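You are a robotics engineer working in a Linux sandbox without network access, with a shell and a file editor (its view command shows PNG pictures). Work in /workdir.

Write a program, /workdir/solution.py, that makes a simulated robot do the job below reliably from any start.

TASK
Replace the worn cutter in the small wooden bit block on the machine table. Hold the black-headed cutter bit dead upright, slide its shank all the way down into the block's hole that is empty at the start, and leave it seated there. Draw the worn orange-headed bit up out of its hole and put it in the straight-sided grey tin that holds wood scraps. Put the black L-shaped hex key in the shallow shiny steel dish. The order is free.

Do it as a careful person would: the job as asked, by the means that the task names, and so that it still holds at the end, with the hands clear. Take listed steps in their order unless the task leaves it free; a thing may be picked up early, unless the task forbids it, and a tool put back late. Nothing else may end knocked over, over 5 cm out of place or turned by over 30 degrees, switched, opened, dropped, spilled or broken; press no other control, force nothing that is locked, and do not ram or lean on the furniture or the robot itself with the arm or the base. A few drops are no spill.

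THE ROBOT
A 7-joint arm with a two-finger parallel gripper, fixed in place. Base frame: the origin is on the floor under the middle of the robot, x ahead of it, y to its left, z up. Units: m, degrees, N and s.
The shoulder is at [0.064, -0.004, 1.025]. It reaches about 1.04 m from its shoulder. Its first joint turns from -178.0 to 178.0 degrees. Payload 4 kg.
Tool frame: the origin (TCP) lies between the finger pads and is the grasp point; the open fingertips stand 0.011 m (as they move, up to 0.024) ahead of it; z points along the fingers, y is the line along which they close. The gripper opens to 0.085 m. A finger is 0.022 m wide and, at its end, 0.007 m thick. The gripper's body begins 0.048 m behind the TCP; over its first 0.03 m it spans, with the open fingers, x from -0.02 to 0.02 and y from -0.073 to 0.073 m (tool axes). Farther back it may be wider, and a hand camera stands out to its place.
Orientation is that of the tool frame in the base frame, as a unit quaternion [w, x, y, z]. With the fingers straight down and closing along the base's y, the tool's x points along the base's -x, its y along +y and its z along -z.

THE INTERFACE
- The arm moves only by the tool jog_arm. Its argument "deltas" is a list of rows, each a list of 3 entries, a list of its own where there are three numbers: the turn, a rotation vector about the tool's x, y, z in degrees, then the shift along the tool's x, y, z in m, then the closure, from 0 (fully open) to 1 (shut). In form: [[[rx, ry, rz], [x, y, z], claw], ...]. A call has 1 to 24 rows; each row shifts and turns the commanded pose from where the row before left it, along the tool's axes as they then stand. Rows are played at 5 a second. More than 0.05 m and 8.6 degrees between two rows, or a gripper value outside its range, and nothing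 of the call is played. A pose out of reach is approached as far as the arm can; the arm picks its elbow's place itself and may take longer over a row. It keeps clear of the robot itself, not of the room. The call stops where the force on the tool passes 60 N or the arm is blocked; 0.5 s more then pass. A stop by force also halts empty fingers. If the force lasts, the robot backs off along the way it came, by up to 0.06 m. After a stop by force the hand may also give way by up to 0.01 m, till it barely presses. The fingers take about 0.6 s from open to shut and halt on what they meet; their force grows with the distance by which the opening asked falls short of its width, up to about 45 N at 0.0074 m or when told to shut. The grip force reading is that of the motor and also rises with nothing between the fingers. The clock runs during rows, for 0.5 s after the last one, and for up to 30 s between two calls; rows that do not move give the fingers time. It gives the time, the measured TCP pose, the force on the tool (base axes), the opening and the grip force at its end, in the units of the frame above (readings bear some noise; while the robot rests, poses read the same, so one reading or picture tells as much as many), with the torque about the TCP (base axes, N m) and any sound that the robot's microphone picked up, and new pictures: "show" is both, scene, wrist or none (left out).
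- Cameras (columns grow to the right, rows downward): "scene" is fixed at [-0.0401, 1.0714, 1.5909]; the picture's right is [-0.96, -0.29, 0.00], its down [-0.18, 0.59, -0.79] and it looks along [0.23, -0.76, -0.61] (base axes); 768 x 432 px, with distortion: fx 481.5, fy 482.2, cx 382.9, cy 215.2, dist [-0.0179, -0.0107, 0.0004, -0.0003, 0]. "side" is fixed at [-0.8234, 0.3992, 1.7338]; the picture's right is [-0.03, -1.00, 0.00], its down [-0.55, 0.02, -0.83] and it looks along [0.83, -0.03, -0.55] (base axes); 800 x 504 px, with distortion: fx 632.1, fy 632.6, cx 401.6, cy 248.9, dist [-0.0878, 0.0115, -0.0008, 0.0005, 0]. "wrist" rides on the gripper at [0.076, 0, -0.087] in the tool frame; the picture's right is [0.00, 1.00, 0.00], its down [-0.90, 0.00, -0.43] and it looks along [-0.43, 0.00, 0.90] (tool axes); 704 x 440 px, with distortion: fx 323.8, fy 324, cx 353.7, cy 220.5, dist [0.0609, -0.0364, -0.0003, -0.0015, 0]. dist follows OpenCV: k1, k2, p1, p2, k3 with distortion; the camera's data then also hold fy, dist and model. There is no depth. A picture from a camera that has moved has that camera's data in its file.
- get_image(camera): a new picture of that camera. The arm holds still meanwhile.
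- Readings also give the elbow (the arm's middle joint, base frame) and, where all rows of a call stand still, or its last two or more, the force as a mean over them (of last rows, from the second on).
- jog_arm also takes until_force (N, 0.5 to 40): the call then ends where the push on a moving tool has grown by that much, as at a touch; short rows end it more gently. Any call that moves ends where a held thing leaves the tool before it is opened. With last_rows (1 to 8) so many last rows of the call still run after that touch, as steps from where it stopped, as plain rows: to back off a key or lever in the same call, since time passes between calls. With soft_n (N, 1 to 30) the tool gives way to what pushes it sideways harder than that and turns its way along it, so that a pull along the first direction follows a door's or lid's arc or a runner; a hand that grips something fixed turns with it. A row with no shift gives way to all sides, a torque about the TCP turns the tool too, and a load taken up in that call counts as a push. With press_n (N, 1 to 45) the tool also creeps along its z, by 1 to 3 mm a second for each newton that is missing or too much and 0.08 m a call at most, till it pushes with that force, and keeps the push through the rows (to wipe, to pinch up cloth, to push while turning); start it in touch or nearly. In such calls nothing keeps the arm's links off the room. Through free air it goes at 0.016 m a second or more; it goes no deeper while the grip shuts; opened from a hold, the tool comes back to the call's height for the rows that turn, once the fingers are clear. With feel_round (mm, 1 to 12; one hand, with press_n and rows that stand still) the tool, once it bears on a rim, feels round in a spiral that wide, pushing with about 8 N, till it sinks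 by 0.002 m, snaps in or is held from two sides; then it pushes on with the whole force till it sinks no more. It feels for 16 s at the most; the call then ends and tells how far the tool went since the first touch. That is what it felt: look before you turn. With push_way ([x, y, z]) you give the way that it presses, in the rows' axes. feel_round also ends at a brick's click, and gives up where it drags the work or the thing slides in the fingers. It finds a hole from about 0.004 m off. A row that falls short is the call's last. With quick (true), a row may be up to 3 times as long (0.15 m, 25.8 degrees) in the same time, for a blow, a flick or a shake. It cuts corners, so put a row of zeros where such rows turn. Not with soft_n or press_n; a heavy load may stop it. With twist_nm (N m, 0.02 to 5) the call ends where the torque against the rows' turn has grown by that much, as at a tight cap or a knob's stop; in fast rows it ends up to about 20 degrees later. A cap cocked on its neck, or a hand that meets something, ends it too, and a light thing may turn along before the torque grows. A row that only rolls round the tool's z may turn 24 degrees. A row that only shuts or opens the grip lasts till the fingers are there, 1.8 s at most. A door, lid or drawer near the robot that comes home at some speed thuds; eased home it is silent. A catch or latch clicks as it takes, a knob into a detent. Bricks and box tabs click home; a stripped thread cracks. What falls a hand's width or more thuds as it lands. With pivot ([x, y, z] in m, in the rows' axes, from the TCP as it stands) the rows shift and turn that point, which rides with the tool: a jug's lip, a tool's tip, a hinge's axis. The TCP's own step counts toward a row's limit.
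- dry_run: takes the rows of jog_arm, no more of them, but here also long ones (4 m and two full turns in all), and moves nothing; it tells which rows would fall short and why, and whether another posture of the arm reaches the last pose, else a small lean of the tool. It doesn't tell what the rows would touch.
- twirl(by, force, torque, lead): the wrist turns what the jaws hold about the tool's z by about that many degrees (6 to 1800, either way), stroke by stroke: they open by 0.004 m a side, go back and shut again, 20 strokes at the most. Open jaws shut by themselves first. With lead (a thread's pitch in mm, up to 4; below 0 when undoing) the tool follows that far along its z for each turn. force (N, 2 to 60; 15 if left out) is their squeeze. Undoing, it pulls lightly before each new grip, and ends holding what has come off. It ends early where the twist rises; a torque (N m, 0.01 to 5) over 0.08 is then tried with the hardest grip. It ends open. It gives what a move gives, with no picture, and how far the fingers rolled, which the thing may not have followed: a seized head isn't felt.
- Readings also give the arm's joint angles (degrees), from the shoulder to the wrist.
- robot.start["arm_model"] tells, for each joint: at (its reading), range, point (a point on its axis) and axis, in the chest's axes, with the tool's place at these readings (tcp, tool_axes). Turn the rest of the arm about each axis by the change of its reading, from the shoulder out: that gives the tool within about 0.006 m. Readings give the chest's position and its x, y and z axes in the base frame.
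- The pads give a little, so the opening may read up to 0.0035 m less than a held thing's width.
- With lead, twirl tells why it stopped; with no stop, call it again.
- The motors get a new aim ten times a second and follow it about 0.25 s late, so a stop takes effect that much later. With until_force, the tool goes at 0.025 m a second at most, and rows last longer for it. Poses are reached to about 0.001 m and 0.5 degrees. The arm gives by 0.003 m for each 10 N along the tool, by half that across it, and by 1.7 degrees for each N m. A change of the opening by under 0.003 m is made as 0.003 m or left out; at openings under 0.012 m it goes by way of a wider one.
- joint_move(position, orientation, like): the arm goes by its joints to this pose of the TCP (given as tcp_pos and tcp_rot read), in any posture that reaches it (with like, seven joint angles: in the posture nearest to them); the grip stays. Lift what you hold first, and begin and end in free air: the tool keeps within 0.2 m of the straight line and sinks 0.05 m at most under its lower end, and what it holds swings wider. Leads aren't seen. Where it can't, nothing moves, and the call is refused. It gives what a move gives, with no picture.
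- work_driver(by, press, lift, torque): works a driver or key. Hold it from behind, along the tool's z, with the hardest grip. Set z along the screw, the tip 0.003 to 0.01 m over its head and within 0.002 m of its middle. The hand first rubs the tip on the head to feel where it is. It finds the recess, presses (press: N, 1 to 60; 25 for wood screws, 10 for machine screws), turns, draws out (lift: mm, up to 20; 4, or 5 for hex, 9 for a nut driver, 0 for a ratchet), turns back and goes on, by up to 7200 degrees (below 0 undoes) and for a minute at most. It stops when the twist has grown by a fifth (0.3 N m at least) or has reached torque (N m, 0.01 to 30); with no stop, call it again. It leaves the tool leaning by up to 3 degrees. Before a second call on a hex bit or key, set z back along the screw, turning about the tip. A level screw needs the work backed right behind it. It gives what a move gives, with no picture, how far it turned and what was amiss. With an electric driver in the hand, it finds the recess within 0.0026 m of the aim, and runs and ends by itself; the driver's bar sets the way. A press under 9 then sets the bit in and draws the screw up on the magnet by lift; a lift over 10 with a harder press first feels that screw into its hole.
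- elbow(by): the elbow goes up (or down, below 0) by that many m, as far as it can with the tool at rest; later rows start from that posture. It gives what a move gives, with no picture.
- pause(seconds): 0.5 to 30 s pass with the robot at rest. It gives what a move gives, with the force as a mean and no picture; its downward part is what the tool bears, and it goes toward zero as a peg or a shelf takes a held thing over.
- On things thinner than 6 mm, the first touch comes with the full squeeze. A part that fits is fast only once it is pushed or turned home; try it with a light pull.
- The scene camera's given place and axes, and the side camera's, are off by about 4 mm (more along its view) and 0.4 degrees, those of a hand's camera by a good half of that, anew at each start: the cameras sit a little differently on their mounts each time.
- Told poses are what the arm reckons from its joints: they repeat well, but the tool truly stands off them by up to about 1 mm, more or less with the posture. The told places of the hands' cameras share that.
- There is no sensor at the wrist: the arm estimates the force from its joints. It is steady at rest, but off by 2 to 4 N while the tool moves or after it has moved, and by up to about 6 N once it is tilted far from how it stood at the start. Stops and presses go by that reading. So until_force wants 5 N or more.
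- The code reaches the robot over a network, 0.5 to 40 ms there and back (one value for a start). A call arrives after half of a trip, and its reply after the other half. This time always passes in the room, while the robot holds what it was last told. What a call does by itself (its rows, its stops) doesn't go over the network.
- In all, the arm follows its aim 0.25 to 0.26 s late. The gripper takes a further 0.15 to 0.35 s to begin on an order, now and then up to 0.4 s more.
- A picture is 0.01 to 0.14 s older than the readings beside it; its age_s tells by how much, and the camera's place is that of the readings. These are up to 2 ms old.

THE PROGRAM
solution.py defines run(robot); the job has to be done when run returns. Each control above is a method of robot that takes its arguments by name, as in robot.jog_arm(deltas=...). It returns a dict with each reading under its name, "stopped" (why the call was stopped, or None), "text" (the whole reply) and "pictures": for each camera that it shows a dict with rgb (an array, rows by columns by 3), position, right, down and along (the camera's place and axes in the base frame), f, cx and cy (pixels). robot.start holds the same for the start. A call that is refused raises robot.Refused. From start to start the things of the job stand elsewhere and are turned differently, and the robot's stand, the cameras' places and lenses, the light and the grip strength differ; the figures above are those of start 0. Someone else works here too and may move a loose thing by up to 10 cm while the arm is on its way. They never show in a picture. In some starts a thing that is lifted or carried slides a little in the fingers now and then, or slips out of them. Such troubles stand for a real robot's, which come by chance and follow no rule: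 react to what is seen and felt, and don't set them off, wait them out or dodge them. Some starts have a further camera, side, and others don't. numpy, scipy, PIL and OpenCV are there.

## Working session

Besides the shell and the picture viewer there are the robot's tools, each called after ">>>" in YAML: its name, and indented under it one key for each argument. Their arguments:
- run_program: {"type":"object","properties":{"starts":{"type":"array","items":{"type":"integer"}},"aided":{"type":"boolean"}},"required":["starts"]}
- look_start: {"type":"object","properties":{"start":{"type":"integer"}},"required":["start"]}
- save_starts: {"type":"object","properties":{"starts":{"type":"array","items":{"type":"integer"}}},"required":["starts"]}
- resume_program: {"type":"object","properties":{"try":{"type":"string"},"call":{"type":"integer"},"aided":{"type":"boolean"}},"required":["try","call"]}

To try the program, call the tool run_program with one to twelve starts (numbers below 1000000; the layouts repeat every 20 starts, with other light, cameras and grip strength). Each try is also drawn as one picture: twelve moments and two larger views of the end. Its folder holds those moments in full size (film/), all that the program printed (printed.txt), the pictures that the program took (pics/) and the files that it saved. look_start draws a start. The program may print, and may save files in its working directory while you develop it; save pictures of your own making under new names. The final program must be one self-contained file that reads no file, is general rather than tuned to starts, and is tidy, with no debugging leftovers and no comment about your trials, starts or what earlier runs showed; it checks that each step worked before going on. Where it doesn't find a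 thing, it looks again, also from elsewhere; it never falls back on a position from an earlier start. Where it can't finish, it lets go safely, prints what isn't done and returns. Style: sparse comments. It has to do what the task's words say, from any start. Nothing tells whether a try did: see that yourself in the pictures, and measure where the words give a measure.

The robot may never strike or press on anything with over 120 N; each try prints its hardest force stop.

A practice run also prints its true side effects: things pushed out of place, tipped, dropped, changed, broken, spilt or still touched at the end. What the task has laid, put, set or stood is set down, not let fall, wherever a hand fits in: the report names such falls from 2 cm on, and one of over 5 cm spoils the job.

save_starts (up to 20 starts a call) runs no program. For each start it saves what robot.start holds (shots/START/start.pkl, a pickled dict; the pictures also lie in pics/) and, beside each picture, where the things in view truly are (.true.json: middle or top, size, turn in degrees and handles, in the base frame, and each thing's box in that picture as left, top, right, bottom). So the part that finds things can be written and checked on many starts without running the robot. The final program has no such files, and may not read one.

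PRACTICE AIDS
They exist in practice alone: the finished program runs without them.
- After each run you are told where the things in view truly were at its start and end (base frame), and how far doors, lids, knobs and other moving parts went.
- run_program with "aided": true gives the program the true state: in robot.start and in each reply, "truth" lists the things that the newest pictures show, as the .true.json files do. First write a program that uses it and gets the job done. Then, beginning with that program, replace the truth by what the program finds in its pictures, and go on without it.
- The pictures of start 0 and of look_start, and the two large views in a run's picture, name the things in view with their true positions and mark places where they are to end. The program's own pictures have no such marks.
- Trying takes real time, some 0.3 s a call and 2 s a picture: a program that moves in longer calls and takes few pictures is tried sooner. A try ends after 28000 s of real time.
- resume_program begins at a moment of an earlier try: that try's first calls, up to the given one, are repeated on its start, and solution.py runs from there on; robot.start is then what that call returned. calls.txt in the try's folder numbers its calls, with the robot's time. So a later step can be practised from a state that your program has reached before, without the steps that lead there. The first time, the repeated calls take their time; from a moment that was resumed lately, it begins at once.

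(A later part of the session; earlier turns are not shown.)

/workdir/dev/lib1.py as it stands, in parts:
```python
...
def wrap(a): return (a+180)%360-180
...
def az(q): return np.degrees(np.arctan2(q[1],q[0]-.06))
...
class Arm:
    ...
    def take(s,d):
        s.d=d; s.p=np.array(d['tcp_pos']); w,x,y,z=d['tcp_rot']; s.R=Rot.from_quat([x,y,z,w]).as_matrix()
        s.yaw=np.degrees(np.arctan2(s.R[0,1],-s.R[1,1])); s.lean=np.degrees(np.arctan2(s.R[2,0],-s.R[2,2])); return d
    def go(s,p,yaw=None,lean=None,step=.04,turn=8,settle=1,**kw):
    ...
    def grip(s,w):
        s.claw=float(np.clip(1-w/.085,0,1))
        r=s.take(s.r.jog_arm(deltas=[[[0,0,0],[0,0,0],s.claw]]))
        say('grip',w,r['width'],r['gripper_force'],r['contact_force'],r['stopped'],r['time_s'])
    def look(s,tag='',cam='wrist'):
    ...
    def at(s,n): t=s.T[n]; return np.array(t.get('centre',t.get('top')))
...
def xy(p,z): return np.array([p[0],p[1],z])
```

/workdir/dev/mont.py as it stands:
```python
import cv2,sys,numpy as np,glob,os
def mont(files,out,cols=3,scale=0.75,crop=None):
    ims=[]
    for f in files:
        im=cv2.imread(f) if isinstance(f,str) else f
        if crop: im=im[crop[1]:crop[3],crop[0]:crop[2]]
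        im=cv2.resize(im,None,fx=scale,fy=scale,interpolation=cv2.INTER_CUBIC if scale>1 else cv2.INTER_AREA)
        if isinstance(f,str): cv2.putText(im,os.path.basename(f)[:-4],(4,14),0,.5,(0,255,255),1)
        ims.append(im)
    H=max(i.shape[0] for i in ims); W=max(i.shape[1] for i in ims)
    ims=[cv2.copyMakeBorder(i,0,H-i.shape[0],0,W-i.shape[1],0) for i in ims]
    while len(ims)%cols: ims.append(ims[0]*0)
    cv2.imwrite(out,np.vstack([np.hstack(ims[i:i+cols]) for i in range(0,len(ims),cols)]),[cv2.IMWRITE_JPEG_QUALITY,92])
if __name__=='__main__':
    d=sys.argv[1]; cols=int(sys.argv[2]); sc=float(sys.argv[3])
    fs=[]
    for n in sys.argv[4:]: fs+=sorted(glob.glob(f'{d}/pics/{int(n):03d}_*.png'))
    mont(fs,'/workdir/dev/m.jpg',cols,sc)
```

>>> run_program:
  starts: [1,2,3,4]
  aided: true

```text
start 1: the program ran to its end; ended at 81 s after 63 calls; force stops 0; side effects: none; picture: runs/005_start1/film.png
truly, at the start (base frame, m): right-turning cup bit middle [0.394, 0.314, 0.927], turned 127.0 degrees; right hole of the bit block top [0.288, 0.447, 0.906], turned -45.0 degrees; left-turning cup bit middle [0.232, 0.504, 0.933], turned -45.0 degrees; scrap tin middle [0.061, 0.689, 0.935], turned -74.0 degrees; hex key middle [0.449, 0.384, 0.902], turned 165.0 degrees; screw dish middle [0.495, 0.174, 0.918], turned -41.0 degrees; bit block middle [0.26, 0.475, 0.916], turned -45.0 degrees
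truly, at the end (base frame, m): right-turning cup bit middle [0.288, 0.447, 0.933], turned 128.0 degrees; right hole of the bit block top [0.288, 0.447, 0.906], turned -45.0 degrees; left-turning cup bit middle [0.075, 0.68, 0.921], turned -141.0 degrees; scrap tin middle [0.07, 0.684, 0.935], turned -78.0 degrees; hex key middle [0.449, 0.384, 0.902], turned 165.0 degrees; screw dish middle [0.497, 0.183, 0.918], turned -40.0 degrees; hinge arm middle [0.653, 0.333, 0.94], turned to -0.0 degrees (shut 0.0, open 100.0); hinge arm middle [0.711, 0.274, 0.94], turned to -0.0 degrees (shut 0.0, open 100.0); cup hinge middle [0.665, 0.346, 0.91], turned -43.0 degrees; cup hinge middle [0.725, 0.287, 0.91], turned -48.0 degrees; hinge arm middle [0.708, 0.387, 0.94], turned to -0.0 degrees (shut 0.0, open 100.0); hinge arm middle [0.767, 0.329, 0.94], turned to -0.0 degrees (shut 0.0, open 100.0); cup hinge middle [0.72, 0.401, 0.91], turned -41.0 degrees; cup hinge middle [0.78, 0.342, 0.91], turned -45.0 degrees; hinge tray middle [0.759, 0.38, 0.914], turned -45.0 degrees; hinge arm middle [0.762, 0.444, 0.94], turned to -0.0 degrees (shut 0.0, open 100.0)
truly, parts that move: hinge arm turns from 0 (shut) to 100 (open) degrees: -0 at the start, -0 to -0 on the way, -0 at the end; hinge arm turns from 0 (shut) to 100 (open) degrees: -0 at the start, -0 to -0 on the way, -0 at the end; drill head slides from 0 (shut) to 192 (open) mm: -0 at the start, -0 to -0 on the way, -0 at the end; third depth wheel turns from 0 (shut) to 180 (open) degrees: 180 at the start, 180 to 180 on the way, 180 at the end; drill bit turns from 0 (shut) to 360 (open) degrees: 0 at the start, 0 to 0 on the way, 0 at the end; hinge arm turns from 0 (shut) to 100 (open) degrees: -0 at the start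, -0 to -0 on the way, -0 at the end; emergency stop button slides from 0 (shut) to 12 (open) mm: 0 at the start, 0 to 0 on the way, 0 at the end; air valve lever turns from 0 (shut) to 90 (open) degrees: 90 at the start, 90 to 90 on the way, 90 at the end

start 2: the program ran to its end; ended at 80 s after 63 calls; force stops 0; side effects: none; picture: runs/005_start2/film.png
truly, at the start (base frame, m): right-turning cup bit middle [0.448, 0.237, 0.927], turned 127.0 degrees; right hole of the bit block top [0.52, 0.225, 0.906], turned -90.0 degrees; left-turning cup bit middle [0.52, 0.305, 0.933], turned -90.0 degrees; scrap tin middle [0.511, 0.624, 0.935], turned -28.0 degrees; hex key middle [0.638, -0.042, 0.902], turned 89.0 degrees; screw dish middle [0.489, -0.109, 0.918], turned 10.0 degrees; hinge arm middle [0.697, -0.114, 0.94], turned to -0.0 degrees (shut 0.0, open 100.0); hinge arm middle [0.697, -0.196, 0.94], turned to -0.0 degrees (shut 0.0, open 100.0)
truly, at the end (base frame, m): right-turning cup bit middle [0.519, 0.225, 0.933], turned 115.0 degrees; right hole of the bit block top [0.52, 0.225, 0.906], turned -90.0 degrees; left-turning cup bit middle [0.511, 0.5, 0.927], turned -90.0 degrees; scrap tin middle [0.511, 0.624, 0.935], turned -28.0 degrees; hex key middle [0.639, -0.042, 0.902], turned 89.0 degrees; screw dish middle [0.478, -0.109, 0.918], turned 11.0 degrees; hinge arm middle [0.697, -0.114, 0.94], turned to -0.0 degrees (shut 0.0, open 100.0); hinge arm middle [0.697, -0.196, 0.94], turned to -0.0 degrees (shut 0.0, open 100.0); cup hinge middle [0.715, -0.113, 0.91], turned -88.0 degrees; cup hinge middle [0.715, -0.197, 0.91], turned -93.0 degrees; hinge arm middle [0.775, -0.114, 0.94], turned to -0.0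 degrees (shut 0.0, open 100.0); hinge arm middle [0.775, -0.197, 0.94], turned to -0.0 degrees (shut 0.0, open 100.0); cup hinge middle [0.793, -0.113, 0.91], turned -86.0 degrees; cup hinge middle [0.793, -0.197, 0.91], turned -90.0 degrees; hinge tray middle [0.805, -0.155, 0.914], turned -90.0 degrees; hinge arm middle [0.853, -0.113, 0.94], turned to -0.0 degrees (shut 0.0, open 100.0)
truly, parts that move: hinge arm turns from 0 (shut) to 100 (open) degrees: -0 at the start, -0 to -0 on the way, -0 at the end; hinge arm turns from 0 (shut) to 100 (open) degrees: -0 at the start, -0 to -0 on the way, -0 at the end; drill head slides from 0 (shut) to 192 (open) mm: -0 at the start, -0 to -0 on the way, -0 at the end; hinge arm turns from 0 (shut) to 100 (open) degrees: -0 at the start, -0 to -0 on the way, -0 at the end; hinge arm turns from 0 (shut) to 100 (open) degrees: -0 at the start, -0 to -0 on the way, -0 at the end; emergency stop button slides from 0 (shut) to 12 (open) mm: 0 at the start, 0 to 0 on the way, 0 at the end; air valve lever turns from 0 (shut) to 90 (open) degrees: 90 at the start, 90 to 90 on the way, 90 at the end; drill head switch turns from 0 (shut) to 90 (open) degrees: 0 at the start, 0 to 0 on the way, 0 at the end

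start 3: the program ran to its end; ended at 78 s after 63 calls; force stops 0; side effects: none; picture: runs/005_start3/film.png
truly, at the start (base frame, m): right-turning cup bit middle [0.361, 0.116, 0.927], turned -165.0 degrees; right hole of the bit block top [0.366, 0.21, 0.906], turned -90.0 degrees; left-turning cup bit middle [0.366, 0.29, 0.933], turned -90.0 degrees; scrap tin middle [0.433, 0.557, 0.935], turned 174.0 degrees; hex key middle [0.445, 0.032, 0.902], turned -122.0 degrees; screw dish middle [0.393, -0.263, 0.918], turned 12.0 degrees; bit block middle [0.366, 0.25, 0.916], turned -90.0 degrees; bored door panel middle [0.636, 0.135, 0.909], turned -89.0 degrees
truly, at the end (base frame, m): right-turning cup bit middle [0.361, 0.114, 0.927], turned -169.0 degrees; right hole of the bit block top [0.366, 0.21, 0.906], turned -90.0 degrees; left-turning cup bit middle [0.433, 0.556, 0.943], turned -90.0 degrees; scrap tin middle [0.433, 0.557, 0.935], turned 174.0 degrees; hex key middle [0.446, 0.032, 0.902], turned -122.0 degrees; screw dish middle [0.393, -0.263, 0.918], turned 12.0 degrees; hinge arm middle [0.543, -0.211, 0.94], turned to -0.0 degrees (shut 0.0, open 100.0); hinge arm middle [0.543, -0.129, 0.94], turned to -0.0 degrees (shut 0.0, open 100.0); cup hinge middle [0.561, -0.212, 0.91], turned -93.0 degrees; cup hinge middle [0.561, -0.128, 0.91], turned -88.0 degrees; hinge arm middle [0.621, -0.212, 0.94], turned to -0.0 degrees (shut 0.0, open 100.0); hinge arm middle [0.621, -0.129, 0.94], turned to -0.0 degrees (shut 0.0, open 100.0); cup hinge middle [0.639, -0.212, 0.91], turned -90.0 degrees; hinge tray middle [0.651, -0.17, 0.914], turned -90.0 degrees; cup hinge middle [0.639, -0.128, 0.91], turned -86.0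 degrees; hinge arm middle [0.699, -0.213, 0.94], turned to -0.0 degrees (shut 0.0, open 100.0)
truly, parts that move: hinge arm turns from 0 (shut) to 100 (open) degrees: -0 at the start, -0 to -0 on the way, -0 at the end; hinge arm turns from 0 (shut) to 100 (open) degrees: -0 at the start, -0 to -0 on the way, -0 at the end; air valve lever turns from 0 (shut) to 90 (open) degrees: 90 at the start, 90 to 90 on the way, 90 at the end; hinge arm turns from 0 (shut) to 100 (open) degrees: -0 at the start, -0 to -0 on the way, -0 at the end; mains switch turns from 0 (shut) to 90 (open) degrees: 90 at the start, 90 to 90 on the way, 90 at the end; hinge arm turns from 0 (shut) to 100 (open) degrees: -0 at the start, -0 to -0 on the way, -0 at the end; hinge arm turns from 0 (shut) to 100 (open) degrees: -0 at the start, -0 to -0 on the way, -0 at the end; hinge arm turns from 0 (shut) to 100 (open) degrees: -0 at the start, -0 to -0 on the way, -0 at the end

start 4: the program ran to its end; ended at 84 s after 64 calls; force stops 0; side effects: none; picture: runs/005_start4/film.png
truly, at the start (base frame, m): right-turning cup bit middle [0.461, -0.011, 0.927], turned -20.0 degrees; right hole of the bit block top [0.47, 0.167, 0.906], turned -90.0 degrees; left-turning cup bit middle [0.47, 0.247, 0.933], turned -90.0 degrees; scrap tin middle [0.41, 0.369, 0.935], turned 165.0 degrees; hex key middle [0.462, 0.071, 0.902], turned 37.0 degrees; screw dish middle [0.44, -0.209, 0.918], turned -168.0 degrees; bit block middle [0.47, 0.207, 0.916], turned -90.0 degrees; scrap block middle [0.432, 0.359, 0.91], turned 69.0 degrees; scrap block middle [0.41, 0.369, 0.91], turned 77.0 degrees; scrap block middle [0.388, 0.379, 0.91], turned 85.0 degrees
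truly, at the end (base frame, m): right-turning cup bit middle [0.469, 0.167, 0.933], turned -20.0 degrees; right hole of the bit block top [0.47, 0.167, 0.906], turned -90.0 degrees; left-turning cup bit middle [0.409, 0.369, 0.943], turned -91.0 degrees; scrap tin middle [0.41, 0.369, 0.935], turned 165.0 degrees; hex key middle [0.463, 0.07, 0.902], turned 37.0 degrees; screw dish middle [0.434, -0.202, 0.918], turned -167.0 degrees; hinge arm middle [0.647, -0.254, 0.94], turned to -0.0 degrees (shut 0.0, open 100.0); hinge arm middle [0.647, -0.172, 0.94], turned to -0.0 degrees (shut 0.0, open 100.0); cup hinge middle [0.665, -0.255, 0.91], turned -93.0 degrees; cup hinge middle [0.665, -0.171, 0.91], turned -88.0 degrees; hinge arm middle [0.725, -0.255, 0.94], turned to -0.0 degrees (shut 0.0, open 100.0); hinge arm middle [0.725, -0.172, 0.94], turned to -0.0 degrees (shut 0.0, open 100.0); cup hinge middle [0.743, -0.255, 0.91], turned -90.0 degrees; cup hinge middle [0.743, -0.171, 0.91], turned -86.0 degrees; hinge tray middle [0.755, -0.213, 0.914], turned -90.0 degrees; hinge arm middle [0.803, -0.256, 0.94], turned to -0.0 degrees (shut 0.0, open 100.0)
truly, parts that move: hinge arm turns from 0 (shut) to 100 (open) degrees: -0 at the start, -0 to -0 on the way, -0 at the end; hinge arm turns from 0 (shut) to 100 (open) degrees: -0 at the start, -0 to -0 on the way, -0 at the end; hinge arm turns from 0 (shut) to 100 (open) degrees: -0 at the start, -0 to -0 on the way, -0 at the end; hinge arm turns from 0 (shut) to 100 (open) degrees: -0 at the start, -0 to -0 on the way, -0 at the end; drill head slides from 0 (shut) to 192 (open) mm: -0 at the start, -0 to -0 on the way, -0 at the end; air valve lever turns from 0 (shut) to 90 (open) degrees: 90 at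 the start, 90 to 90 on the way, 90 at the end; hinge arm turns from 0 (shut) to 100 (open) degrees: -0 at the start, -0 to -0 on the way, -0 at the end; emergency stop button slides from 0 (shut) to 12 (open) mm: 0 at the start, 0 to 0 on the way, 0 at the end
```

```bash
cd /workdir; sed -e 's/\[[^]]*,[^]]*,[^]]*,[^]]*,[^]]*,[^]]*,[^]]*\]//' -e 's/the force on the tool changed by as much a.* \[/F [/' runs/005_start1/log.txt | cut -c1-170; for s in 2 3; do echo == $s; grep -n -i "moved\|left\|no truth" runs/005_start$s/log.txt | cut -c1-150; done
```

```text
go [0.0816 0.4629 1.24  ] 80 20 err [0.3 0.  0. ] [ 0.3  0.1 -0.1]   [-2.1, -1.4, 0.4] 0.0851 8.0 
go [0.2696 0.385  1.24  ] 55 20 err [ 0.4 -0.2  0.9] [-0.  -0.3  0.3]   [0.5, -0.2, -0.1] 0.0851 10.4 
go [0.407 0.235 1.24 ] 30 20 err [-1.1 -0.2  0.2] [-0.3  0.4  0.1]   [2.4, -0.4, 2.0] 0.0851 12.7 
go [0.4682 0.041  1.24  ] 5 20 err [-0.5 -0.6 -1.3] [ 0.2 -0.4 -0.1]   [1.8, -1.7, 0.3] 0.0851 15.0 
go [ 0.4417 -0.1607  1.24  ] -20 20 err [-1.1  0.4  0.4] [-0.2  0.3 -0. ]   [0.6, -0.4, 1.4] 0.0851 17.4 
go [0.288 0.447 1.08 ] 45 0 err [2.  1.5 1.8] [-0.1 -0.  -0.2]   [1.2, -2.0, 1.2] 0.0851 21.9 
go [0.394 0.314 1.08 ] 45 0 err [ 0.2 -0.4 -0.8] [ 0.2 -0.3 -0.1]   [0.6, -1.0, -0.5] 0.0851 24.0 
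grip 0.055 0.0553 0.1 [0.6, -1.0, -0.4] None 25.1
go [0.394 0.314 1.   ] 45 0 err [ 0.  -0.2 -0.2] [0.  0.  0.3]   [0.0, -0.5, 1.6] 0.0553 26.6 
go [0.394 0.314 0.955] 45 0 err [ 0.   0.5 -0.5] [ 0.   0.5 -0.2]   [2.1, -1.5, 0.8] 0.0553 28.4 
grip 0 0.0325 30.1 [1.3, -2.4, 1.4] None 30.0
go [0.3942 0.3143 1.    ] 45 0 err [-0.4  0.5  0.7] [-0.   0.1 -0.2]   [1.5, -1.8, -0.2] 0.0325 31.7 
go [0.3021 0.4329 0.995 ] 45 0 err [ 0.1 -1.1 -0.2] [-0.   0.1  0.2]   [1.1, -3.1, 0.7] 0.0325 34.0 
   moved right-turning cup bit [0.303, 0.431, 0.967] 128.0 0
go [0.288 0.447 0.992] 45 0 err [-0.1  0.2 -0.3] [-0.  -0.3  0.1]   [0.8, -1.2, 1.3] 0.0325 35.0 
   moved right-turning cup bit [0.289, 0.447, 0.964] 128.0 1
go [0.288 0.447 0.958] 45 0 err [-0.3  0.   2.6] [0.  0.3 0. ]   [1.0, -1.8, 4.2] 0.0325 37.3 
   moved right-turning cup bit [0.288, 0.447, 0.933] 128.0 0
grip 0.05 0.05 0.0 [1.3, -1.1, 0.8] None 38.8
go [0.2877 0.4469 1.03  ] 45 0 err [-0.1 -0.2 -2. ] [ 0.  -0.4  0.1]   [0.7, 0.9, -0.6] 0.05 40.8 
grip 0.055 0.0553 0.1 [0.7, 0.8, -0.5] None 41.7
go [0.232 0.504 1.03 ] 45 0 err [-0.3  0.1  0.2] [0.2 0.2 0. ]   [-0.8, 0.3, -0.4] 0.0553 43.2 
go [0.232 0.504 0.962] 45 0 err [ 0.6 -0.1  0.1] [-0.  -0.3 -0.1]   [0.3, -1.1, 0.3] 0.0553 45.1 
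grip 0 0.0329 29.8 [0.5, -1.2, 0.7] None 46.7
go [0.2326 0.5038 1.04  ] 45 0 err [ 0.2  0.2 -0.1] [ 0.   0.3 -0.1]   [0.6, -2.8, 0.5] 0.0329 49.0 
go [0.061 0.689 1.04 ] 45 0 err [ 26.5 -29.8  -0.9] [ 0.   0.  -0.2]   [0.5, -1.0, 1.1] 0.0329 51.9 
   moved left-turning cup bit [0.087, 0.659, 1.01] -45.0 1
go [0.061 0.689 0.99 ] 45 0 err [ 6.  -8.8  9.3] [0.4 0.  0.3]   [0.1, -1.4, -1.6] 0.0329 53.7 
go [0.061 0.689 0.955] 45 0 err [ 2.6 -3.3 17.2] [ 0.3 -0.2 -0.1] stopped in row 9: F [2.7, -1.3, 1.3] 0.0329 56.0 
grip 0.045 0.0451 0.0 [2.7, -1.4, 0.5] None 56.9
go [0.0636 0.6857 1.05  ] 45 0 err [ -0.1  -1.9 -60.4] [ 0.3 -0.2 -0.1]   [1.3, -0.8, -1.5] 0.0451 58.0 
   moved left-turning cup bit [0.063, 0.686, 0.943] -45.0 0
grip 0.025 0.0255 0.7 [0.4, -1.1, 3.1] None 59.1
go [0.462 0.396 1.05 ] 345 0 err [ 0.5 -0.6 -1. ] [0.  0.1 0.1]   [0.7, -1.4, -0.3] 0.0252 62.9 
   moved left-turning cup bit [0.075, 0.68, 0.921] -141.0 91
   moved scrap tin [0.07, 0.684, 0.935] -78.0 0
go [0.462 0.396 0.99 ] 345 0 err [ 0.   0.3 -0.5] [-0.1 -0.2  0.2]   [1.1, -0.5, 1.8] 0.0252 64.4 
go [0.462 0.396 0.935] 345 0 err [ 0.  -0.3 -0.1] [-0.3 -0.2 -0.3]   [-0.5, -1.3, 1.2] 0.0252 65.9 
go [0.462 0.396 0.915] 345 0 err [-0.1  0.4  8.3] [ 0.   0.  -0.3] stopped in row 7: F [0.6, 1.1, 1.1] 0.0252 67.9 
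go [0.4619 0.3964 0.9243] -15 0 err [ 0.  -0.1  0.1] [0. 0. 0.]   [0.5, 1.0, -0.1] 0.0252 68.8 
grip 0 0.0 19.9 [-0.5, -1.5, 5.5] None 69.9
go [0.462  0.3969 1.    ] -15 0 err [ -0.1  -0.8 -42.6] [ 0.1  0.1 -0. ] stopped in row 3: the held thing left the tool; the commande  [-1.1, -1.0, 1.8] 0.0 70.8 
go [0.508  0.1869 1.    ] -15 0 err [ 0.5 -0.4 -0.2] [-0. -0.  0.]   [-0.3, -2.3, 0.0] 0.0 73.8 
go [0.508  0.1869 0.945 ] -15 0 err [-0.6  0.2  0. ] [ 0.  0. -0.]   [0.7, -1.5, 1.6] 0.0 75.5 
go [0.5074 0.1871 0.92  ] -15 0 err [0.2 0.  7.4] [ 0.  0. -0.] stopped in row 9: F [-0.4, -1.1, 0.6] 0.0 77.9 
grip 0.02 0.0199 0.0 [0.2, -1.7, -0.4] None 79.0
go [0.5075 0.1871 1.05  ] -15 0 err [-0.1  0.  -0.3] [ 0.  0. -0.]   [-0.9, -2.0, 2.4] 0.0199 80.9 
   moved screw dish [0.497, 0.183, 0.918] -40.0 0
== 2
14:   moved right-turning cup bit [0.52, 0.205, 0.966] 127.0 1
16:   moved right-turning cup bit [0.519, 0.226, 0.963] 127.0 1
18:   moved right-turning cup bit [0.519, 0.225, 0.959] 127.0 1
20:   moved right-turning cup bit [0.519, 0.225, 1.001] 127.0 0
23:   moved right-turning cup bit [0.519, 0.225, 0.933] 115.0 0
28:   moved left-turning cup bit [0.514, 0.481, 1.01] -90.0 1
33:   moved left-turning cup bit [0.511, 0.5, 0.927] -90.0 0
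41:   moved hex key [0.64, -0.042, 0.902] 89.0 0
42:go [ 0.6546 -0.0523  1.    ] -91 0 err [ -1.2   0.5 -43.3] [0.3 0.3 0. ] stopped in row 3: the held thing left the tool; the commande [2.5, 43.8, 1
48:   moved screw dish [0.478, -0.109, 0.918] 11.0 0
== 3
12:go [0.3605 0.1163 1.    ] 0 0 err [ 0.6  0.1 -0.1] [-0.1 -0.1  0. ] stopped in row 6: the held thing left the tool; the commande [39.0, 4.9, 19.6, 
14:   moved right-turning cup bit [0.361, 0.114, 0.927] -169.0 0
25:   moved left-turning cup bit [0.43, 0.545, 1.01] -90.0 0
30:   moved left-turning cup bit [0.433, 0.556, 0.943] -90.0 0
38:go [0.4375 0.0482 1.    ] 58 0 err [ -0.6  -0.4 -42.3] [0.  0.  0.2] stopped in row 3: the held thing left the tool; the commande [18.6, 15.4, 14.5
```

```bash
cd /workdir; cat > dev/showlog.sh <<'E'
#!/bin/bash
sed -e 's/\[[^]]*,[^]]*,[^]]*,[^]]*,[^]]*,[^]]*,[^]]*\]//' -e 's/the force on the tool changed by as much a[^[]*\[/F [/' -e 's/  */ /g' $1/log.txt | cut -c1-170
E
chmod +x dev/showlog.sh; dev/showlog.sh runs/005_start3 | sed -n '9,13p;35,38p'; dev/showlog.sh runs/005_start2 | sed -n '11p;17p;27,30p'
cat > dev/data.py <<'E'
import pickle,glob,json,cv2,numpy as np,os
def load(run):
    L=pickle.load(open(f'/workdir/runs/{run}/log.pkl','rb'))
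    fs=sorted(f for f in glob.glob(f'/workdir/runs/{run}/pics/*.png') if not os.path.basename(f).startswith('000'))
    assert len(fs)==len(L),(len(fs),len(L))
    for e,f in zip(L,fs):
        e['file']=f; e['pic']['rgb']=cv2.imread(f)[:,:,::-1].copy()
        e['T']={}
        for t in e['truth'] or []: e['T'].setdefault(t['name'],t)
    return L
E
cd dev; python3 -c "
from data import *; from mont import mont
L=load('005_start3'); M=load('005_start1')
g=lambda L,t:[e['file'] for e in L if e['tag']==t]
mont(g(L,'pregrip')+g(L,'gripped')+g(M,'gripped')+g(M,'inhand')+g(M,'inserted')+g(M,'key gripped')+g(L,'key gripped'),'m.jpg',4,1.8,(260,170,450,370))
mont(g(M,'survey')+g(M,'block'),'m2.jpg',3,.65)
"
```

```text
go [0.361 0.116 1. ] 0 0 err [ 0.7 -0.6 0.1] [-0.2 -0.2 0. ] [0.1, -1.0, 0.2] 0.0551 21.0 
go [0.361 0.116 0.955] 0 0 err [-0.7 0.4 0.4] [0.2 0. 0.1] [0.1, -0.7, 0.3] 0.0551 22.8 
grip 0 0.0323 28.7 [-0.3, 0.4, -0.2] None 24.9
go [0.3605 0.1163 1. ] 0 0 err [ 0.6 0.1 -0.1] [-0.1 -0.1 0. ] stopped in row 6: the held thing left the tool; the commande [-0.9, -0.4, -1.8] 0.0165 26.4 
go [0.366 0.19 0.995] 0 0 err [-0.5 0.6 0.5] [-0.1 -0.1 0. ] [-0.8, -1.8, 0.0] 0.0 28.1 
go [0.437 0.048 0.915] 58 0 err [ 0. -0.1 8.9] [-0.3 0.1 0.2] stopped in row 7: F [-1.2, -1.2, 1.2] 0.0251 63.1 
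go [0.437 0.0479 0.9249] 58 0 err [-0.1 -0.2 0.4] [-0.1 -0.2 0. ] [-1.1, -1.0, -0.4] 0.0251 64.1 
grip 0 0.0 19.0 [-2.0, -0.7, 6.3] None 65.6
go [0.4375 0.0482 1. ] 58 0 err [ -0.6 -0.4 -42.3] [0. 0. 0.2] stopped in row 3: the held thing left the tool; the commande [0.1, 0.3, -1.2] 0.0 66.7 
grip 0 0.0325 44.2 [0.8, 1.8, -0.4] None 26.4
go [0.52 0.225 0.958] 0 0 err [-1.2 0.3 29. ] [0.5 0.1 0.3] stopped in row 4: F [0.6, -0.3, -0.5] 0.0325 32.4 
go [0.511 0.624 1.04 ] 0 0 err [ 3.1 -143.5 -0.9] [ 0. -0.5 0.3] [0.5, 0.3, -1.1] 0.0329 45.3 
 moved left-turning cup bit [0.514, 0.481, 1.01] -90.0 1
go [0.511 0.624 0.99 ] 0 0 err [ 2.3 -142.9 49.2] [ 0. -0.5 0.3] [0.7, 0.6, -1.5] 0.0329 46.0 
go [0.511 0.624 0.955] 0 0 err [ 0.3 -124.7 68.7] [ 0.8 -0.6 0.2] [1.7, 1.2, -2.0] 0.0329 54.0 
```

View /workdir/dev/m.jpg

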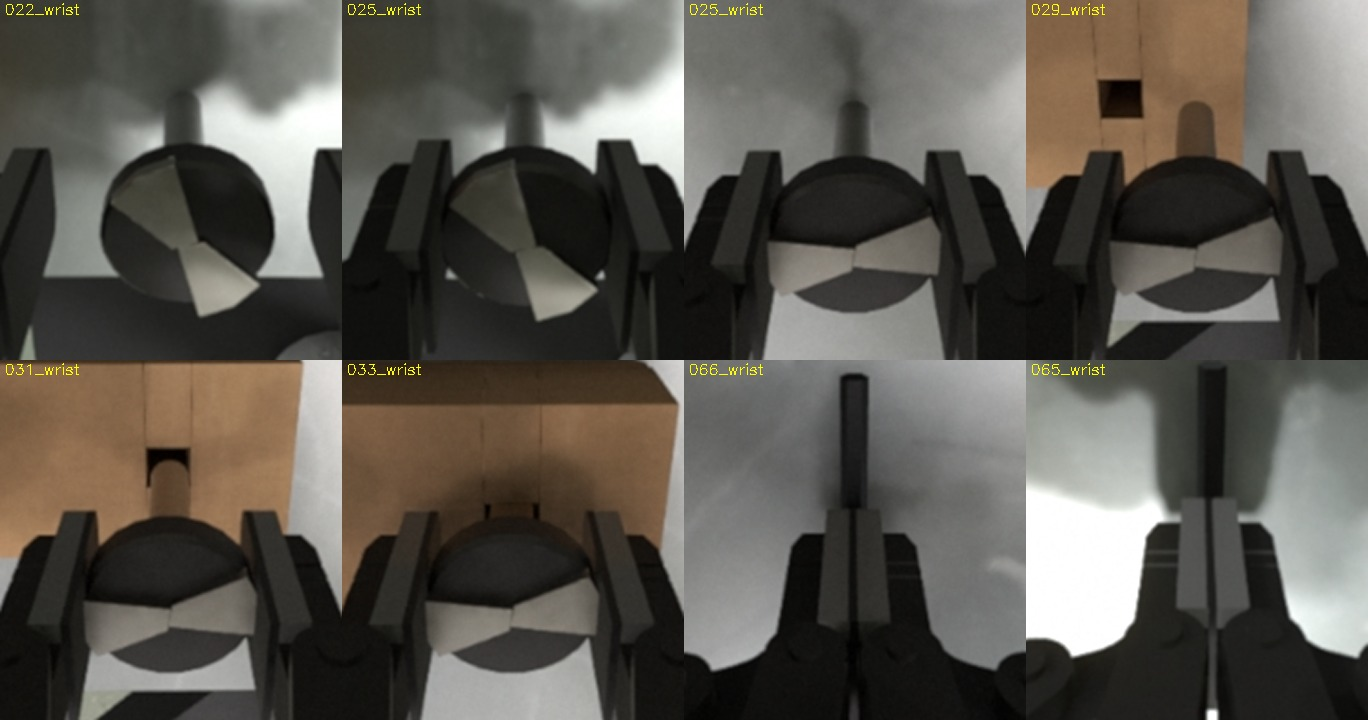

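View /workdir/dev/m2.jpg

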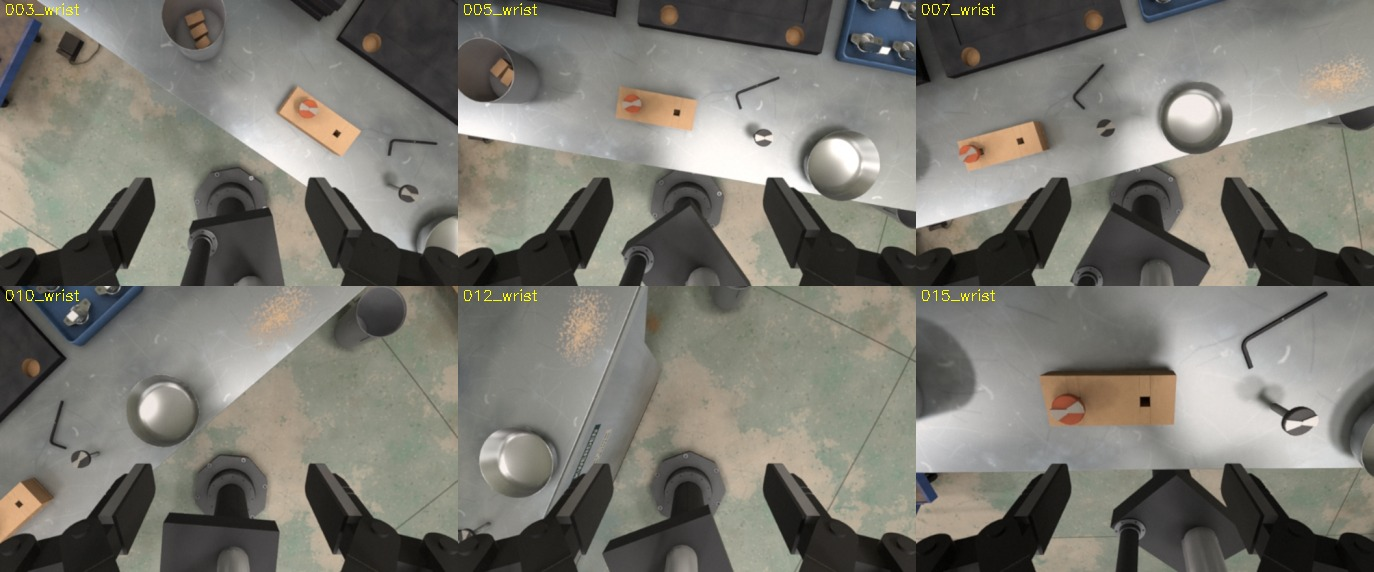

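```bash
cd /workdir
cp dev/lib1.py solution.py; cat >> solution.py <<'E'
def run(robot):
    a=Arm(robot)
    def kp():
        ky=a.T[K]['yaw']; kh=a.T[K]['handles'][0]
        if abs(wrap(ky-az(kh)))>90: ky+=180
        return ky,kh
    ky,kh=kp()
    a.grip(.02)
    a.go(xy(kh,1.15),ky,0)
    a.go(xy(kh,1.0),ky,0); a.look('key')
    for dz,w in ((0,0),(-.001,0),(-.002,0),(0,.003),(-.001,.003),(.001,.003),(0,.004),(0,.002),(-.001,.002)):
        ky,kh=kp()
        a.go(xy(kh,.932),ky,0)
        a.go(xy(kh,.915),ky,0,step=.002,until_force=6)
        z=a.p[2]
        if dz: a.go(a.p+[0,0,dz],settle=0)
        a.grip(w); g=dict(a.d)
        r=a.go(xy(a.p,.96),step=.01); a.look('lifted')
        print(dz,w,'touch',z,'grip',g['tcp_pos'][2],g['width'],g['gripper_force'],g['contact_force'],'lift',r['width'],r['gripper_force'],bool(r['stopped']),a.T[K]['centre'],a.T[K]['tilt'])
        if not r['stopped']: a.go(xy(a.p,z+.002),step=.01)
        a.grip(.02)
        a.go(xy(a.p,.97)); a.look('key')
E
```

```text
(no output)
```

>>> run_program:
  starts: [0,3]
  aided: true

```text
start 0: the program ran to its end; ended at 109 s after 90 calls; force stops 0; side effects: none; picture: runs/006_start0/film.png
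truly, at the start (base frame, m): right-turning cup bit middle [0.343, 0.423, 0.927], turned 2.0 degrees; right hole of the bit block top [0.231, 0.504, 0.906], turned -45.0 degrees; left-turning cup bit middle [0.174, 0.561, 0.933], turned -45.0 degrees; scrap tin middle [0.05, 0.647, 0.935], turned -64.0 degrees; hex key middle [0.481, 0.405, 0.902], turned 149.0 degrees; screw dish middle [0.46, 0.209, 0.918], turned 104.0 degrees; bit block middle [0.203, 0.533, 0.916], turned -45.0 degrees; hinge arm middle [0.595, 0.39, 0.94], turned to -0.0 degrees (shut 0.0, open 100.0); cup hinge middle [0.608, 0.403, 0.91], turned -43.0 degrees; hinge arm middle [0.654, 0.332, 0.94], turned to -0.0 degrees (shut 0.0, open 100.0)
truly, at the end (base frame, m): right-turning cup bit middle [0.343, 0.423, 0.927], turned 2.0 degrees; right hole of the bit block top [0.231, 0.504, 0.906], turned -45.0 degrees; left-turning cup bit middle [0.174, 0.561, 0.933], turned -45.0 degrees; scrap tin middle [0.05, 0.647, 0.935], turned -64.0 degrees; hex key middle [0.464, 0.421, 0.902], turned 173.0 degrees; screw dish middle [0.46, 0.209, 0.918], turned 104.0 degrees; hinge arm middle [0.595, 0.39, 0.94], turned to -0.0 degrees (shut 0.0, open 100.0); cup hinge middle [0.608, 0.403, 0.91], turned -43.0 degrees; hinge arm middle [0.651, 0.445, 0.94], turned to -0.0 degrees (shut 0.0, open 100.0); hinge arm middle [0.654, 0.332, 0.94], turned to -0.0 degrees (shut 0.0, open 100.0); cup hinge middle [0.663, 0.458, 0.91], turned -41.0 degrees; cup hinge middle [0.667, 0.344, 0.91], turned -48.0 degrees; hinge arm middle [0.71, 0.386, 0.94], turned to -0.0 degrees (shut 0.0, open 100.0); hinge tray middle [0.701, 0.437, 0.914], turned -45.0 degrees; bored door panel middle [0.475, 0.642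, 0.909], turned -44.0 degrees; hinge arm middle [0.705, 0.501, 0.94], turned to -0.0 degrees (shut 0.0, open 100.0)
truly, parts that move: hinge arm turns from 0 (shut) to 100 (open) degrees: -0 at the start, -0 to -0 on the way, -0 at the end; hinge arm turns from 0 (shut) to 100 (open) degrees: -0 at the start, -0 to -0 on the way, -0 at the end; hinge arm turns from 0 (shut) to 100 (open) degrees: -0 at the start, -0 to -0 on the way, -0 at the end; hinge arm turns from 0 (shut) to 100 (open) degrees: -0 at the start, -0 to -0 on the way, -0 at the end; hinge arm turns from 0 (shut) to 100 (open) degrees: -0 at the start, -0 to -0 on the way, -0 at the end
0 0 touch 0.9242 grip 0.9243 0.0059 42.9 [-0.6, 0.0, 0.9] lift 0.0059 42.9 False [0.48, 0.405, 0.938] 1
-0.001 0 touch 0.9241 grip 0.9242 0.0059 43.0 [-1.2, 1.5, 3.4] lift 0.0059 42.6 False [0.481, 0.405, 0.937] 0
-0.002 0 touch 0.9242 grip 0.9244 0.0059 43.0 [-1.5, -0.2, 4.5] lift 0.0059 42.6 False [0.481, 0.405, 0.936] 1
0 0.003 touch 0.9241 grip 0.9244 0.0059 42.9 [-1.1, -1.3, 3.2] lift 0.0059 43.3 False [0.481, 0.406, 0.938] 0
-0.001 0.003 touch 0.9242 grip 0.9243 0.0059 43.2 [-0.3, -1.3, 2.3] lift 0.0059 42.9 False [0.464, 0.422, 0.937] 180
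0.001 0.003 touch 0.9241 grip 0.928 0.0023 12.3 [-0.7, 0.3, 5.1] lift 0.002 0.0 True [0.464, 0.422, 0.902] 180
0 0.004 touch 0.924 grip 0.9241 0.0059 16.8 [-0.2, 0.4, 1.3] lift 0.0059 16.5 False [0.464, 0.422, 0.939] 180
0 0.002 touch 0.924 grip 0.9241 0.0059 42.9 [0.6, 0.6, 1.0] lift 0.0059 42.7 False [0.464, 0.421, 0.938] 180
-0.001 0.002 touch 0.9241 grip 0.9241 0.0059 20.1 [-1.0, -0.3, 2.7] lift 0.0059 19.9 False [0.464, 0.421, 0.938] 180

start 3: the program ran to its end; ended at 102 s after 87 calls; force stops 0; side effects: none; picture: runs/006_start3/film.png
truly, at the start (base frame, m): right-turning cup bit middle [0.361, 0.116, 0.927], turned -165.0 degrees; right hole of the bit block top [0.366, 0.21, 0.906], turned -90.0 degrees; left-turning cup bit middle [0.366, 0.29, 0.933], turned -90.0 degrees; scrap tin middle [0.433, 0.557, 0.935], turned 174.0 degrees; hex key middle [0.445, 0.032, 0.902], turned -122.0 degrees; screw dish middle [0.393, -0.263, 0.918], turned 12.0 degrees; bit block middle [0.366, 0.25, 0.916], turned -90.0 degrees; bored door panel middle [0.636, 0.135, 0.909], turned -89.0 degrees
truly, at the end (base frame, m): right-turning cup bit middle [0.361, 0.116, 0.927], turned -165.0 degrees; right hole of the bit block top [0.366, 0.21, 0.906], turned -90.0 degrees; left-turning cup bit middle [0.366, 0.29, 0.933], turned -90.0 degrees; scrap tin middle [0.433, 0.557, 0.935], turned 174.0 degrees; hex key middle [0.376, -0.009, 0.902], turned -113.0 degrees; screw dish middle [0.393, -0.263, 0.918], turned 12.0 degrees; hinge arm middle [0.543, -0.129, 0.94], turned to -0.0 degrees (shut 0.0, open 100.0); cup hinge middle [0.561, -0.128, 0.91], turned -88.0 degrees; hinge arm middle [0.543, -0.211, 0.94], turned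 to -0.0 degrees (shut 0.0, open 100.0); hinge arm middle [0.621, -0.129, 0.94], turned to -0.0 degrees (shut 0.0, open 100.0); bit block middle [0.366, 0.25, 0.916], turned -90.0 degrees; cup hinge middle [0.561, -0.212, 0.91], turned -93.0 degrees; cup hinge middle [0.639, -0.128, 0.91], turned -86.0 degrees; bored door panel middle [0.636, 0.135, 0.909], turned -89.0 degrees; hinge arm middle [0.621, -0.212, 0.94], turned to -0.0 degrees (shut 0.0, open 100.0); hinge tray middle [0.651, -0.17, 0.914], turned -90.0 degrees
truly, parts that move: hinge arm turns from 0 (shut) to 100 (open) degrees: -0 at the start, -0 to -0 on the way, -0 at the end; hinge arm turns from 0 (shut) to 100 (open) degrees: -0 at the start, -0 to -0 on the way, -0 at the end; hinge arm turns from 0 (shut) to 100 (open) degrees: -0 at the start, -0 to -0 on the way, -0 at the end; hinge arm turns from 0 (shut) to 100 (open) degrees: -0 at the start, -0 to -0 on the way, -0 at the end; hinge arm turns from 0 (shut) to 100 (open) degrees: -0 at the start, -0 to -0 on the way, -0 at the end
0 0 touch 0.9245 grip 0.9244 0.0 23.1 [0.3, -0.1, 0.6] lift 0.0 23.3 False [0.405, -0.03, 0.902] 0
-0.001 0 touch 0.9243 grip 0.9244 0.0059 27.6 [-0.8, -0.4, 2.5] lift 0.0 23.6 True [0.377, -0.011, 0.902] 180
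-0.002 0 touch 0.9244 grip 0.9244 0.0059 27.7 [-0.1, 0.2, 4.8] lift 0.0059 27.4 False [0.377, -0.011, 0.936] 180
0 0.003 touch 0.9243 grip 0.9244 0.0059 27.6 [-0.7, -0.5, 1.0] lift 0.0059 27.5 False [0.377, -0.01, 0.938] 180
-0.001 0.003 touch 0.9243 grip 0.9242 0.0059 27.4 [-1.9, 0.2, 2.9] lift 0.0059 27.6 False [0.376, -0.011, 0.938] 179
0.001 0.003 touch 0.9243 grip 0.9288 0.0 18.8 [-1.8, -0.1, 7.2] lift 0.002 0.1 True [0.377, -0.01, 0.902] 180
0 0.004 touch 0.9242 grip 0.9243 0.0059 27.7 [0.2, -0.8, 0.9] lift 0.0026 0.1 True [0.376, -0.008, 0.902] 180
0 0.002 touch 0.9242 grip 0.9243 0.0059 27.3 [0.5, -0.2, -0.1] lift 0.0059 27.6 False [0.376, -0.009, 0.938] 180
-0.001 0.002 touch 0.9243 grip 0.9243 0.0059 26.8 [2.0, 0.3, 2.9] lift 0.0059 27.2 False [0.376, -0.009, 0.937] 180
```

```bash
cd /workdir
cp dev/lib1.py solution.py; cat >> solution.py <<'E'
def run(robot):
    a=Arm(robot)
    Y=a.T[H]['yaw']+90
    v=np.array([np.cos(np.radians(Y)),np.sin(np.radians(Y)),0]); u=np.array([v[1],-v[0],0])
    a.grip(.055)
    a.go(xy(a.at(B),1.15),Y,0)
    a.go(xy(a.at(B),1.0),Y,0); r=a.look('bit')
    if not r['truth'] or a.T[B]['tilt']>5: 
        a.look('fallen'); return
    b=a.at(B)
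    a.go(xy(b,.955),Y,0,step=.02); a.grip(0); a.look('gripped')
    a.go(xy(a.p,1.0),Y,0,step=.02)
    h=a.at(H)
    for d in (.002*u,.002*v,-.003*v+.002*u):
        a.go(xy(h+d,.992),Y,0); a.look('inhand')
        a.go(xy(h+d,.958),Y,0,step=.002,until_force=6); a.look('onrim')
        t=a.d['time_s']
        r=a.take(robot.jog_arm(deltas=[[[0,0,0],[0,0,0],1.]]*4,press_n=8,feel_round=5))
        a.look('felt')
        print(r['stopped'],r['text'].split('\n')[-1],r['time_s']-t,a.p-xy(h,0),a.T[B]['centre'],a.T[B]['tilt'],a.T[H]['top'])
        a.go(xy(a.p,1.0),step=.01)
    a.go(xy(h,.992),Y,0); a.go(xy(h,.97),Y,0,step=.003,until_force=6)
    r=a.go(a.p+.01*v,step=.002,until_force=6); a.look('pushed'); print('push',r['contact_force'],a.T[H]['top'],a.T[B]['tilt'])
    a.go(xy(a.at(H),a.p[2])); a.go(xy(a.p,1.02),step=.01)
    a.go(xy(b,1.02),Y+90,0,step=.025)
    a.go(xy(b,.98),Y+90,55,step=.025); a.look('leaned'); a.look('leaned','side'); a.look('leaned','scene')
    a.go(xy(b,.91),Y+90,55,step=.003,until_force=6); a.look('down')
    a.grip(.055); a.look('released')
    a.go(xy(a.p,1.05)); 
    for d,y in (([0,0],Y),([.04,.0],Y+60),([0,.04],Y-60)):
        a.go(xy(a.at(B)+[*d,0],1.05),y,0); a.look('fallen')
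    a.go(xy(a.at(B),1.2),Y,0); a.look('fallen')
E
```

```text
(no output)
```

>>> run_program:
  starts: [5,7]
  aided: true

```text
start 5: the program ran to its end; ended at 10 s after 6 calls; force stops 0; side effects: none; picture: runs/007_start5/film.png
truly, at the start (base frame, m): right-turning cup bit middle [0.507, 0.176, 0.927], turned -56.0 degrees; right hole of the bit block top [0.422, 0.31, 0.906], turned -90.0 degrees; left-turning cup bit middle [0.422, 0.39, 0.933], turned -90.0 degrees; scrap tin middle [0.395, 0.529, 0.935], turned 81.0 degrees; hex key middle [0.387, 0.175, 0.902], turned 65.0 degrees; screw dish middle [0.448, -0.149, 0.918], turned -7.0 degrees; bit block middle [0.422, 0.35, 0.916], turned -90.0 degrees; scrap block middle [0.387, 0.506, 0.91], turned -15.0 degrees; scrap block middle [0.395, 0.529, 0.91], turned -7.0 degrees; scrap block middle [0.403, 0.552, 0.91], turned 1.0 degrees
truly, at the end (base frame, m): right-turning cup bit middle [0.463, 0.156, 0.911], turned -59.0 degrees; right hole of the bit block top [0.422, 0.31, 0.906], turned -90.0 degrees; left-turning cup bit middle [0.422, 0.39, 0.933], turned -90.0 degrees; scrap tin middle [0.395, 0.529, 0.935], turned 81.0 degrees; hex key middle [0.387, 0.175, 0.902], turned 65.0 degrees; screw dish middle [0.448, -0.149, 0.918], turned -7.0 degrees; bit block middle [0.422, 0.35, 0.916], turned -90.0 degrees; bored door panel middle [0.692, 0.235, 0.909], turned -89.0 degrees; hinge arm middle [0.599, -0.029, 0.94], turned to -0.0 degrees (shut 0.0, open 100.0); cup hinge middle [0.617, -0.028, 0.91], turned -88.0 degrees; hinge arm middle [0.677, -0.029, 0.94], turned to -0.0 degrees (shut 0.0, open 100.0); cup hinge middle [0.695, -0.028, 0.91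], turned -86.0 degrees; hinge arm middle [0.599, -0.111, 0.94], turned to -0.0 degrees (shut 0.0, open 100.0); cup hinge middle [0.617, -0.112, 0.91], turned -93.0 degrees; hinge arm middle [0.755, -0.028, 0.94], turned to -0.0 degrees (shut 0.0, open 100.0); hinge tray middle [0.707, -0.07, 0.914], turned -90.0 degrees
truly, parts that move: hinge arm turns from 0 (shut) to 100 (open) degrees: -0 at the start, -0 to -0 on the way, -0 at the end; hinge arm turns from 0 (shut) to 100 (open) degrees: -0 at the start, -0 to -0 on the way, -0 at the end; hinge arm turns from 0 (shut) to 100 (open) degrees: -0 at the start, -0 to -0 on the way, -0 at the end; air valve lever turns from 0 (shut) to 90 (open) degrees: 90 at the start, 90 to 90 on the way, 90 at the end; hinge arm turns from 0 (shut) to 100 (open) degrees: -0 at the start, -0 to -0 on the way, -0 at the end

start 7: the program ran to its end; ended at 109 s after 53 calls; force stops 0; side effects: none; picture: runs/007_start7/film.png
truly, at the start (base frame, m): right-turning cup bit middle [0.334, 0.27, 0.927], turned -138.0 degrees; right hole of the bit block top [0.232, 0.433, 0.906], turned -45.0 degrees; left-turning cup bit middle [0.175, 0.489, 0.933], turned -45.0 degrees; scrap tin middle [0.124, 0.596, 0.935], turned -53.0 degrees; hex key middle [0.339, 0.39, 0.902], turned -77.0 degrees; screw dish middle [0.498, 0.13, 0.918], turned -145.0 degrees; bit block middle [0.204, 0.461, 0.916], turned -45.0 degrees; scrap block middle [0.135, 0.574, 0.91], turned -133.0 degrees; scrap block middle [0.124, 0.596, 0.91], turned -141.0 degrees; scrap block middle [0.113, 0.618, 0.91], turned -149.0 degrees
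truly, at the end (base frame, m): right-turning cup bit middle [0.312, 0.285, 0.911], turned 5.0 degrees; right hole of the bit block top [0.238, 0.441, 0.906], turned -42.0 degrees; left-turning cup bit middle [0.178, 0.495, 0.933], turned -42.0 degrees; scrap tin middle [0.124, 0.596, 0.935], turned -53.0 degrees; hex key middle [0.339, 0.39, 0.902], turned -77.0 degrees; screw dish middle [0.498, 0.13, 0.918], turned -145.0 degrees; bit block middle [0.208, 0.467, 0.916], turned -42.0 degrees; hinge arm middle [0.596, 0.318, 0.94], turned to -0.0 degrees (shut 0.0, open 100.0); cup hinge middle [0.609, 0.332, 0.91], turned -43.0 degrees; hinge arm middle [0.655, 0.26, 0.94], turned to -0.0 degrees (shut 0.0, open 100.0); hinge arm middle [0.652, 0.373, 0.94], turned to -0.0 degrees (shut 0.0, open 100.0); bored door panel middle [0.476, 0.571, 0.909], turned -44.0 degrees; scrap block middle [0.135, 0.574, 0.91], turned -133.0 degrees
truly, parts that move: hinge arm turns from 0 (shut) to 100 (open) degrees: -0 at the start, -0 to -0 on the way, -0 at the end; hinge arm turns from 0 (shut) to 100 (open) degrees: -0 at the start, -0 to -0 on the way, -0 at the end; hinge arm turns from 0 (shut) to 100 (open) degrees: -0 at the start, -0 to -0 on the way, -0 at the end; hinge arm turns from 0 (shut) to 100 (open) degrees: -0 at the start, -0 to -0 on the way, -0 at the end; emergency stop button slides from 0 (shut) to 12 (open) mm: 0 at the start, 0 to 0 on the way, 0 at the end; hinge arm turns from 0 (shut) to 100 (open) degrees: -0 at the start, -0 to -0 on the way, -0 at the end
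None chest axes: [[1.0, 0.0, 0.0001], [0.0, 1.0, 0.0], [-0.0001, 0.0, 1.0]] 18.6 [0.0062 0.0018 0.9612] [0.239, 0.435, 0.933] 1 [0.237, 0.435, 0.906]
None chest axes: [[1.0, 0.0, 0.0001], [0.0, 1.0, 0.0001], [-0.0001, -0.0001, 1.0]] 17.099999999999994 [5.000e-04 6.700e-03 9.862e-01] [0.235, 0.442, 0.958] 7 [0.237, 0.442, 0.906]
stopped in row 4: it sank and bears again, or is held from two sides; the commanded pose is now the measured one stopped in row 4: it sank and bears again, or is held from two sides; the commanded pose is now the measured one 12.100000000000009 [-0.0015  0.      0.9747] [0.235, 0.437, 0.947] 13 [0.237, 0.441, 0.906]
push [-1.7, -0.5, 1.7] [0.238, 0.44, 0.906] 14
```

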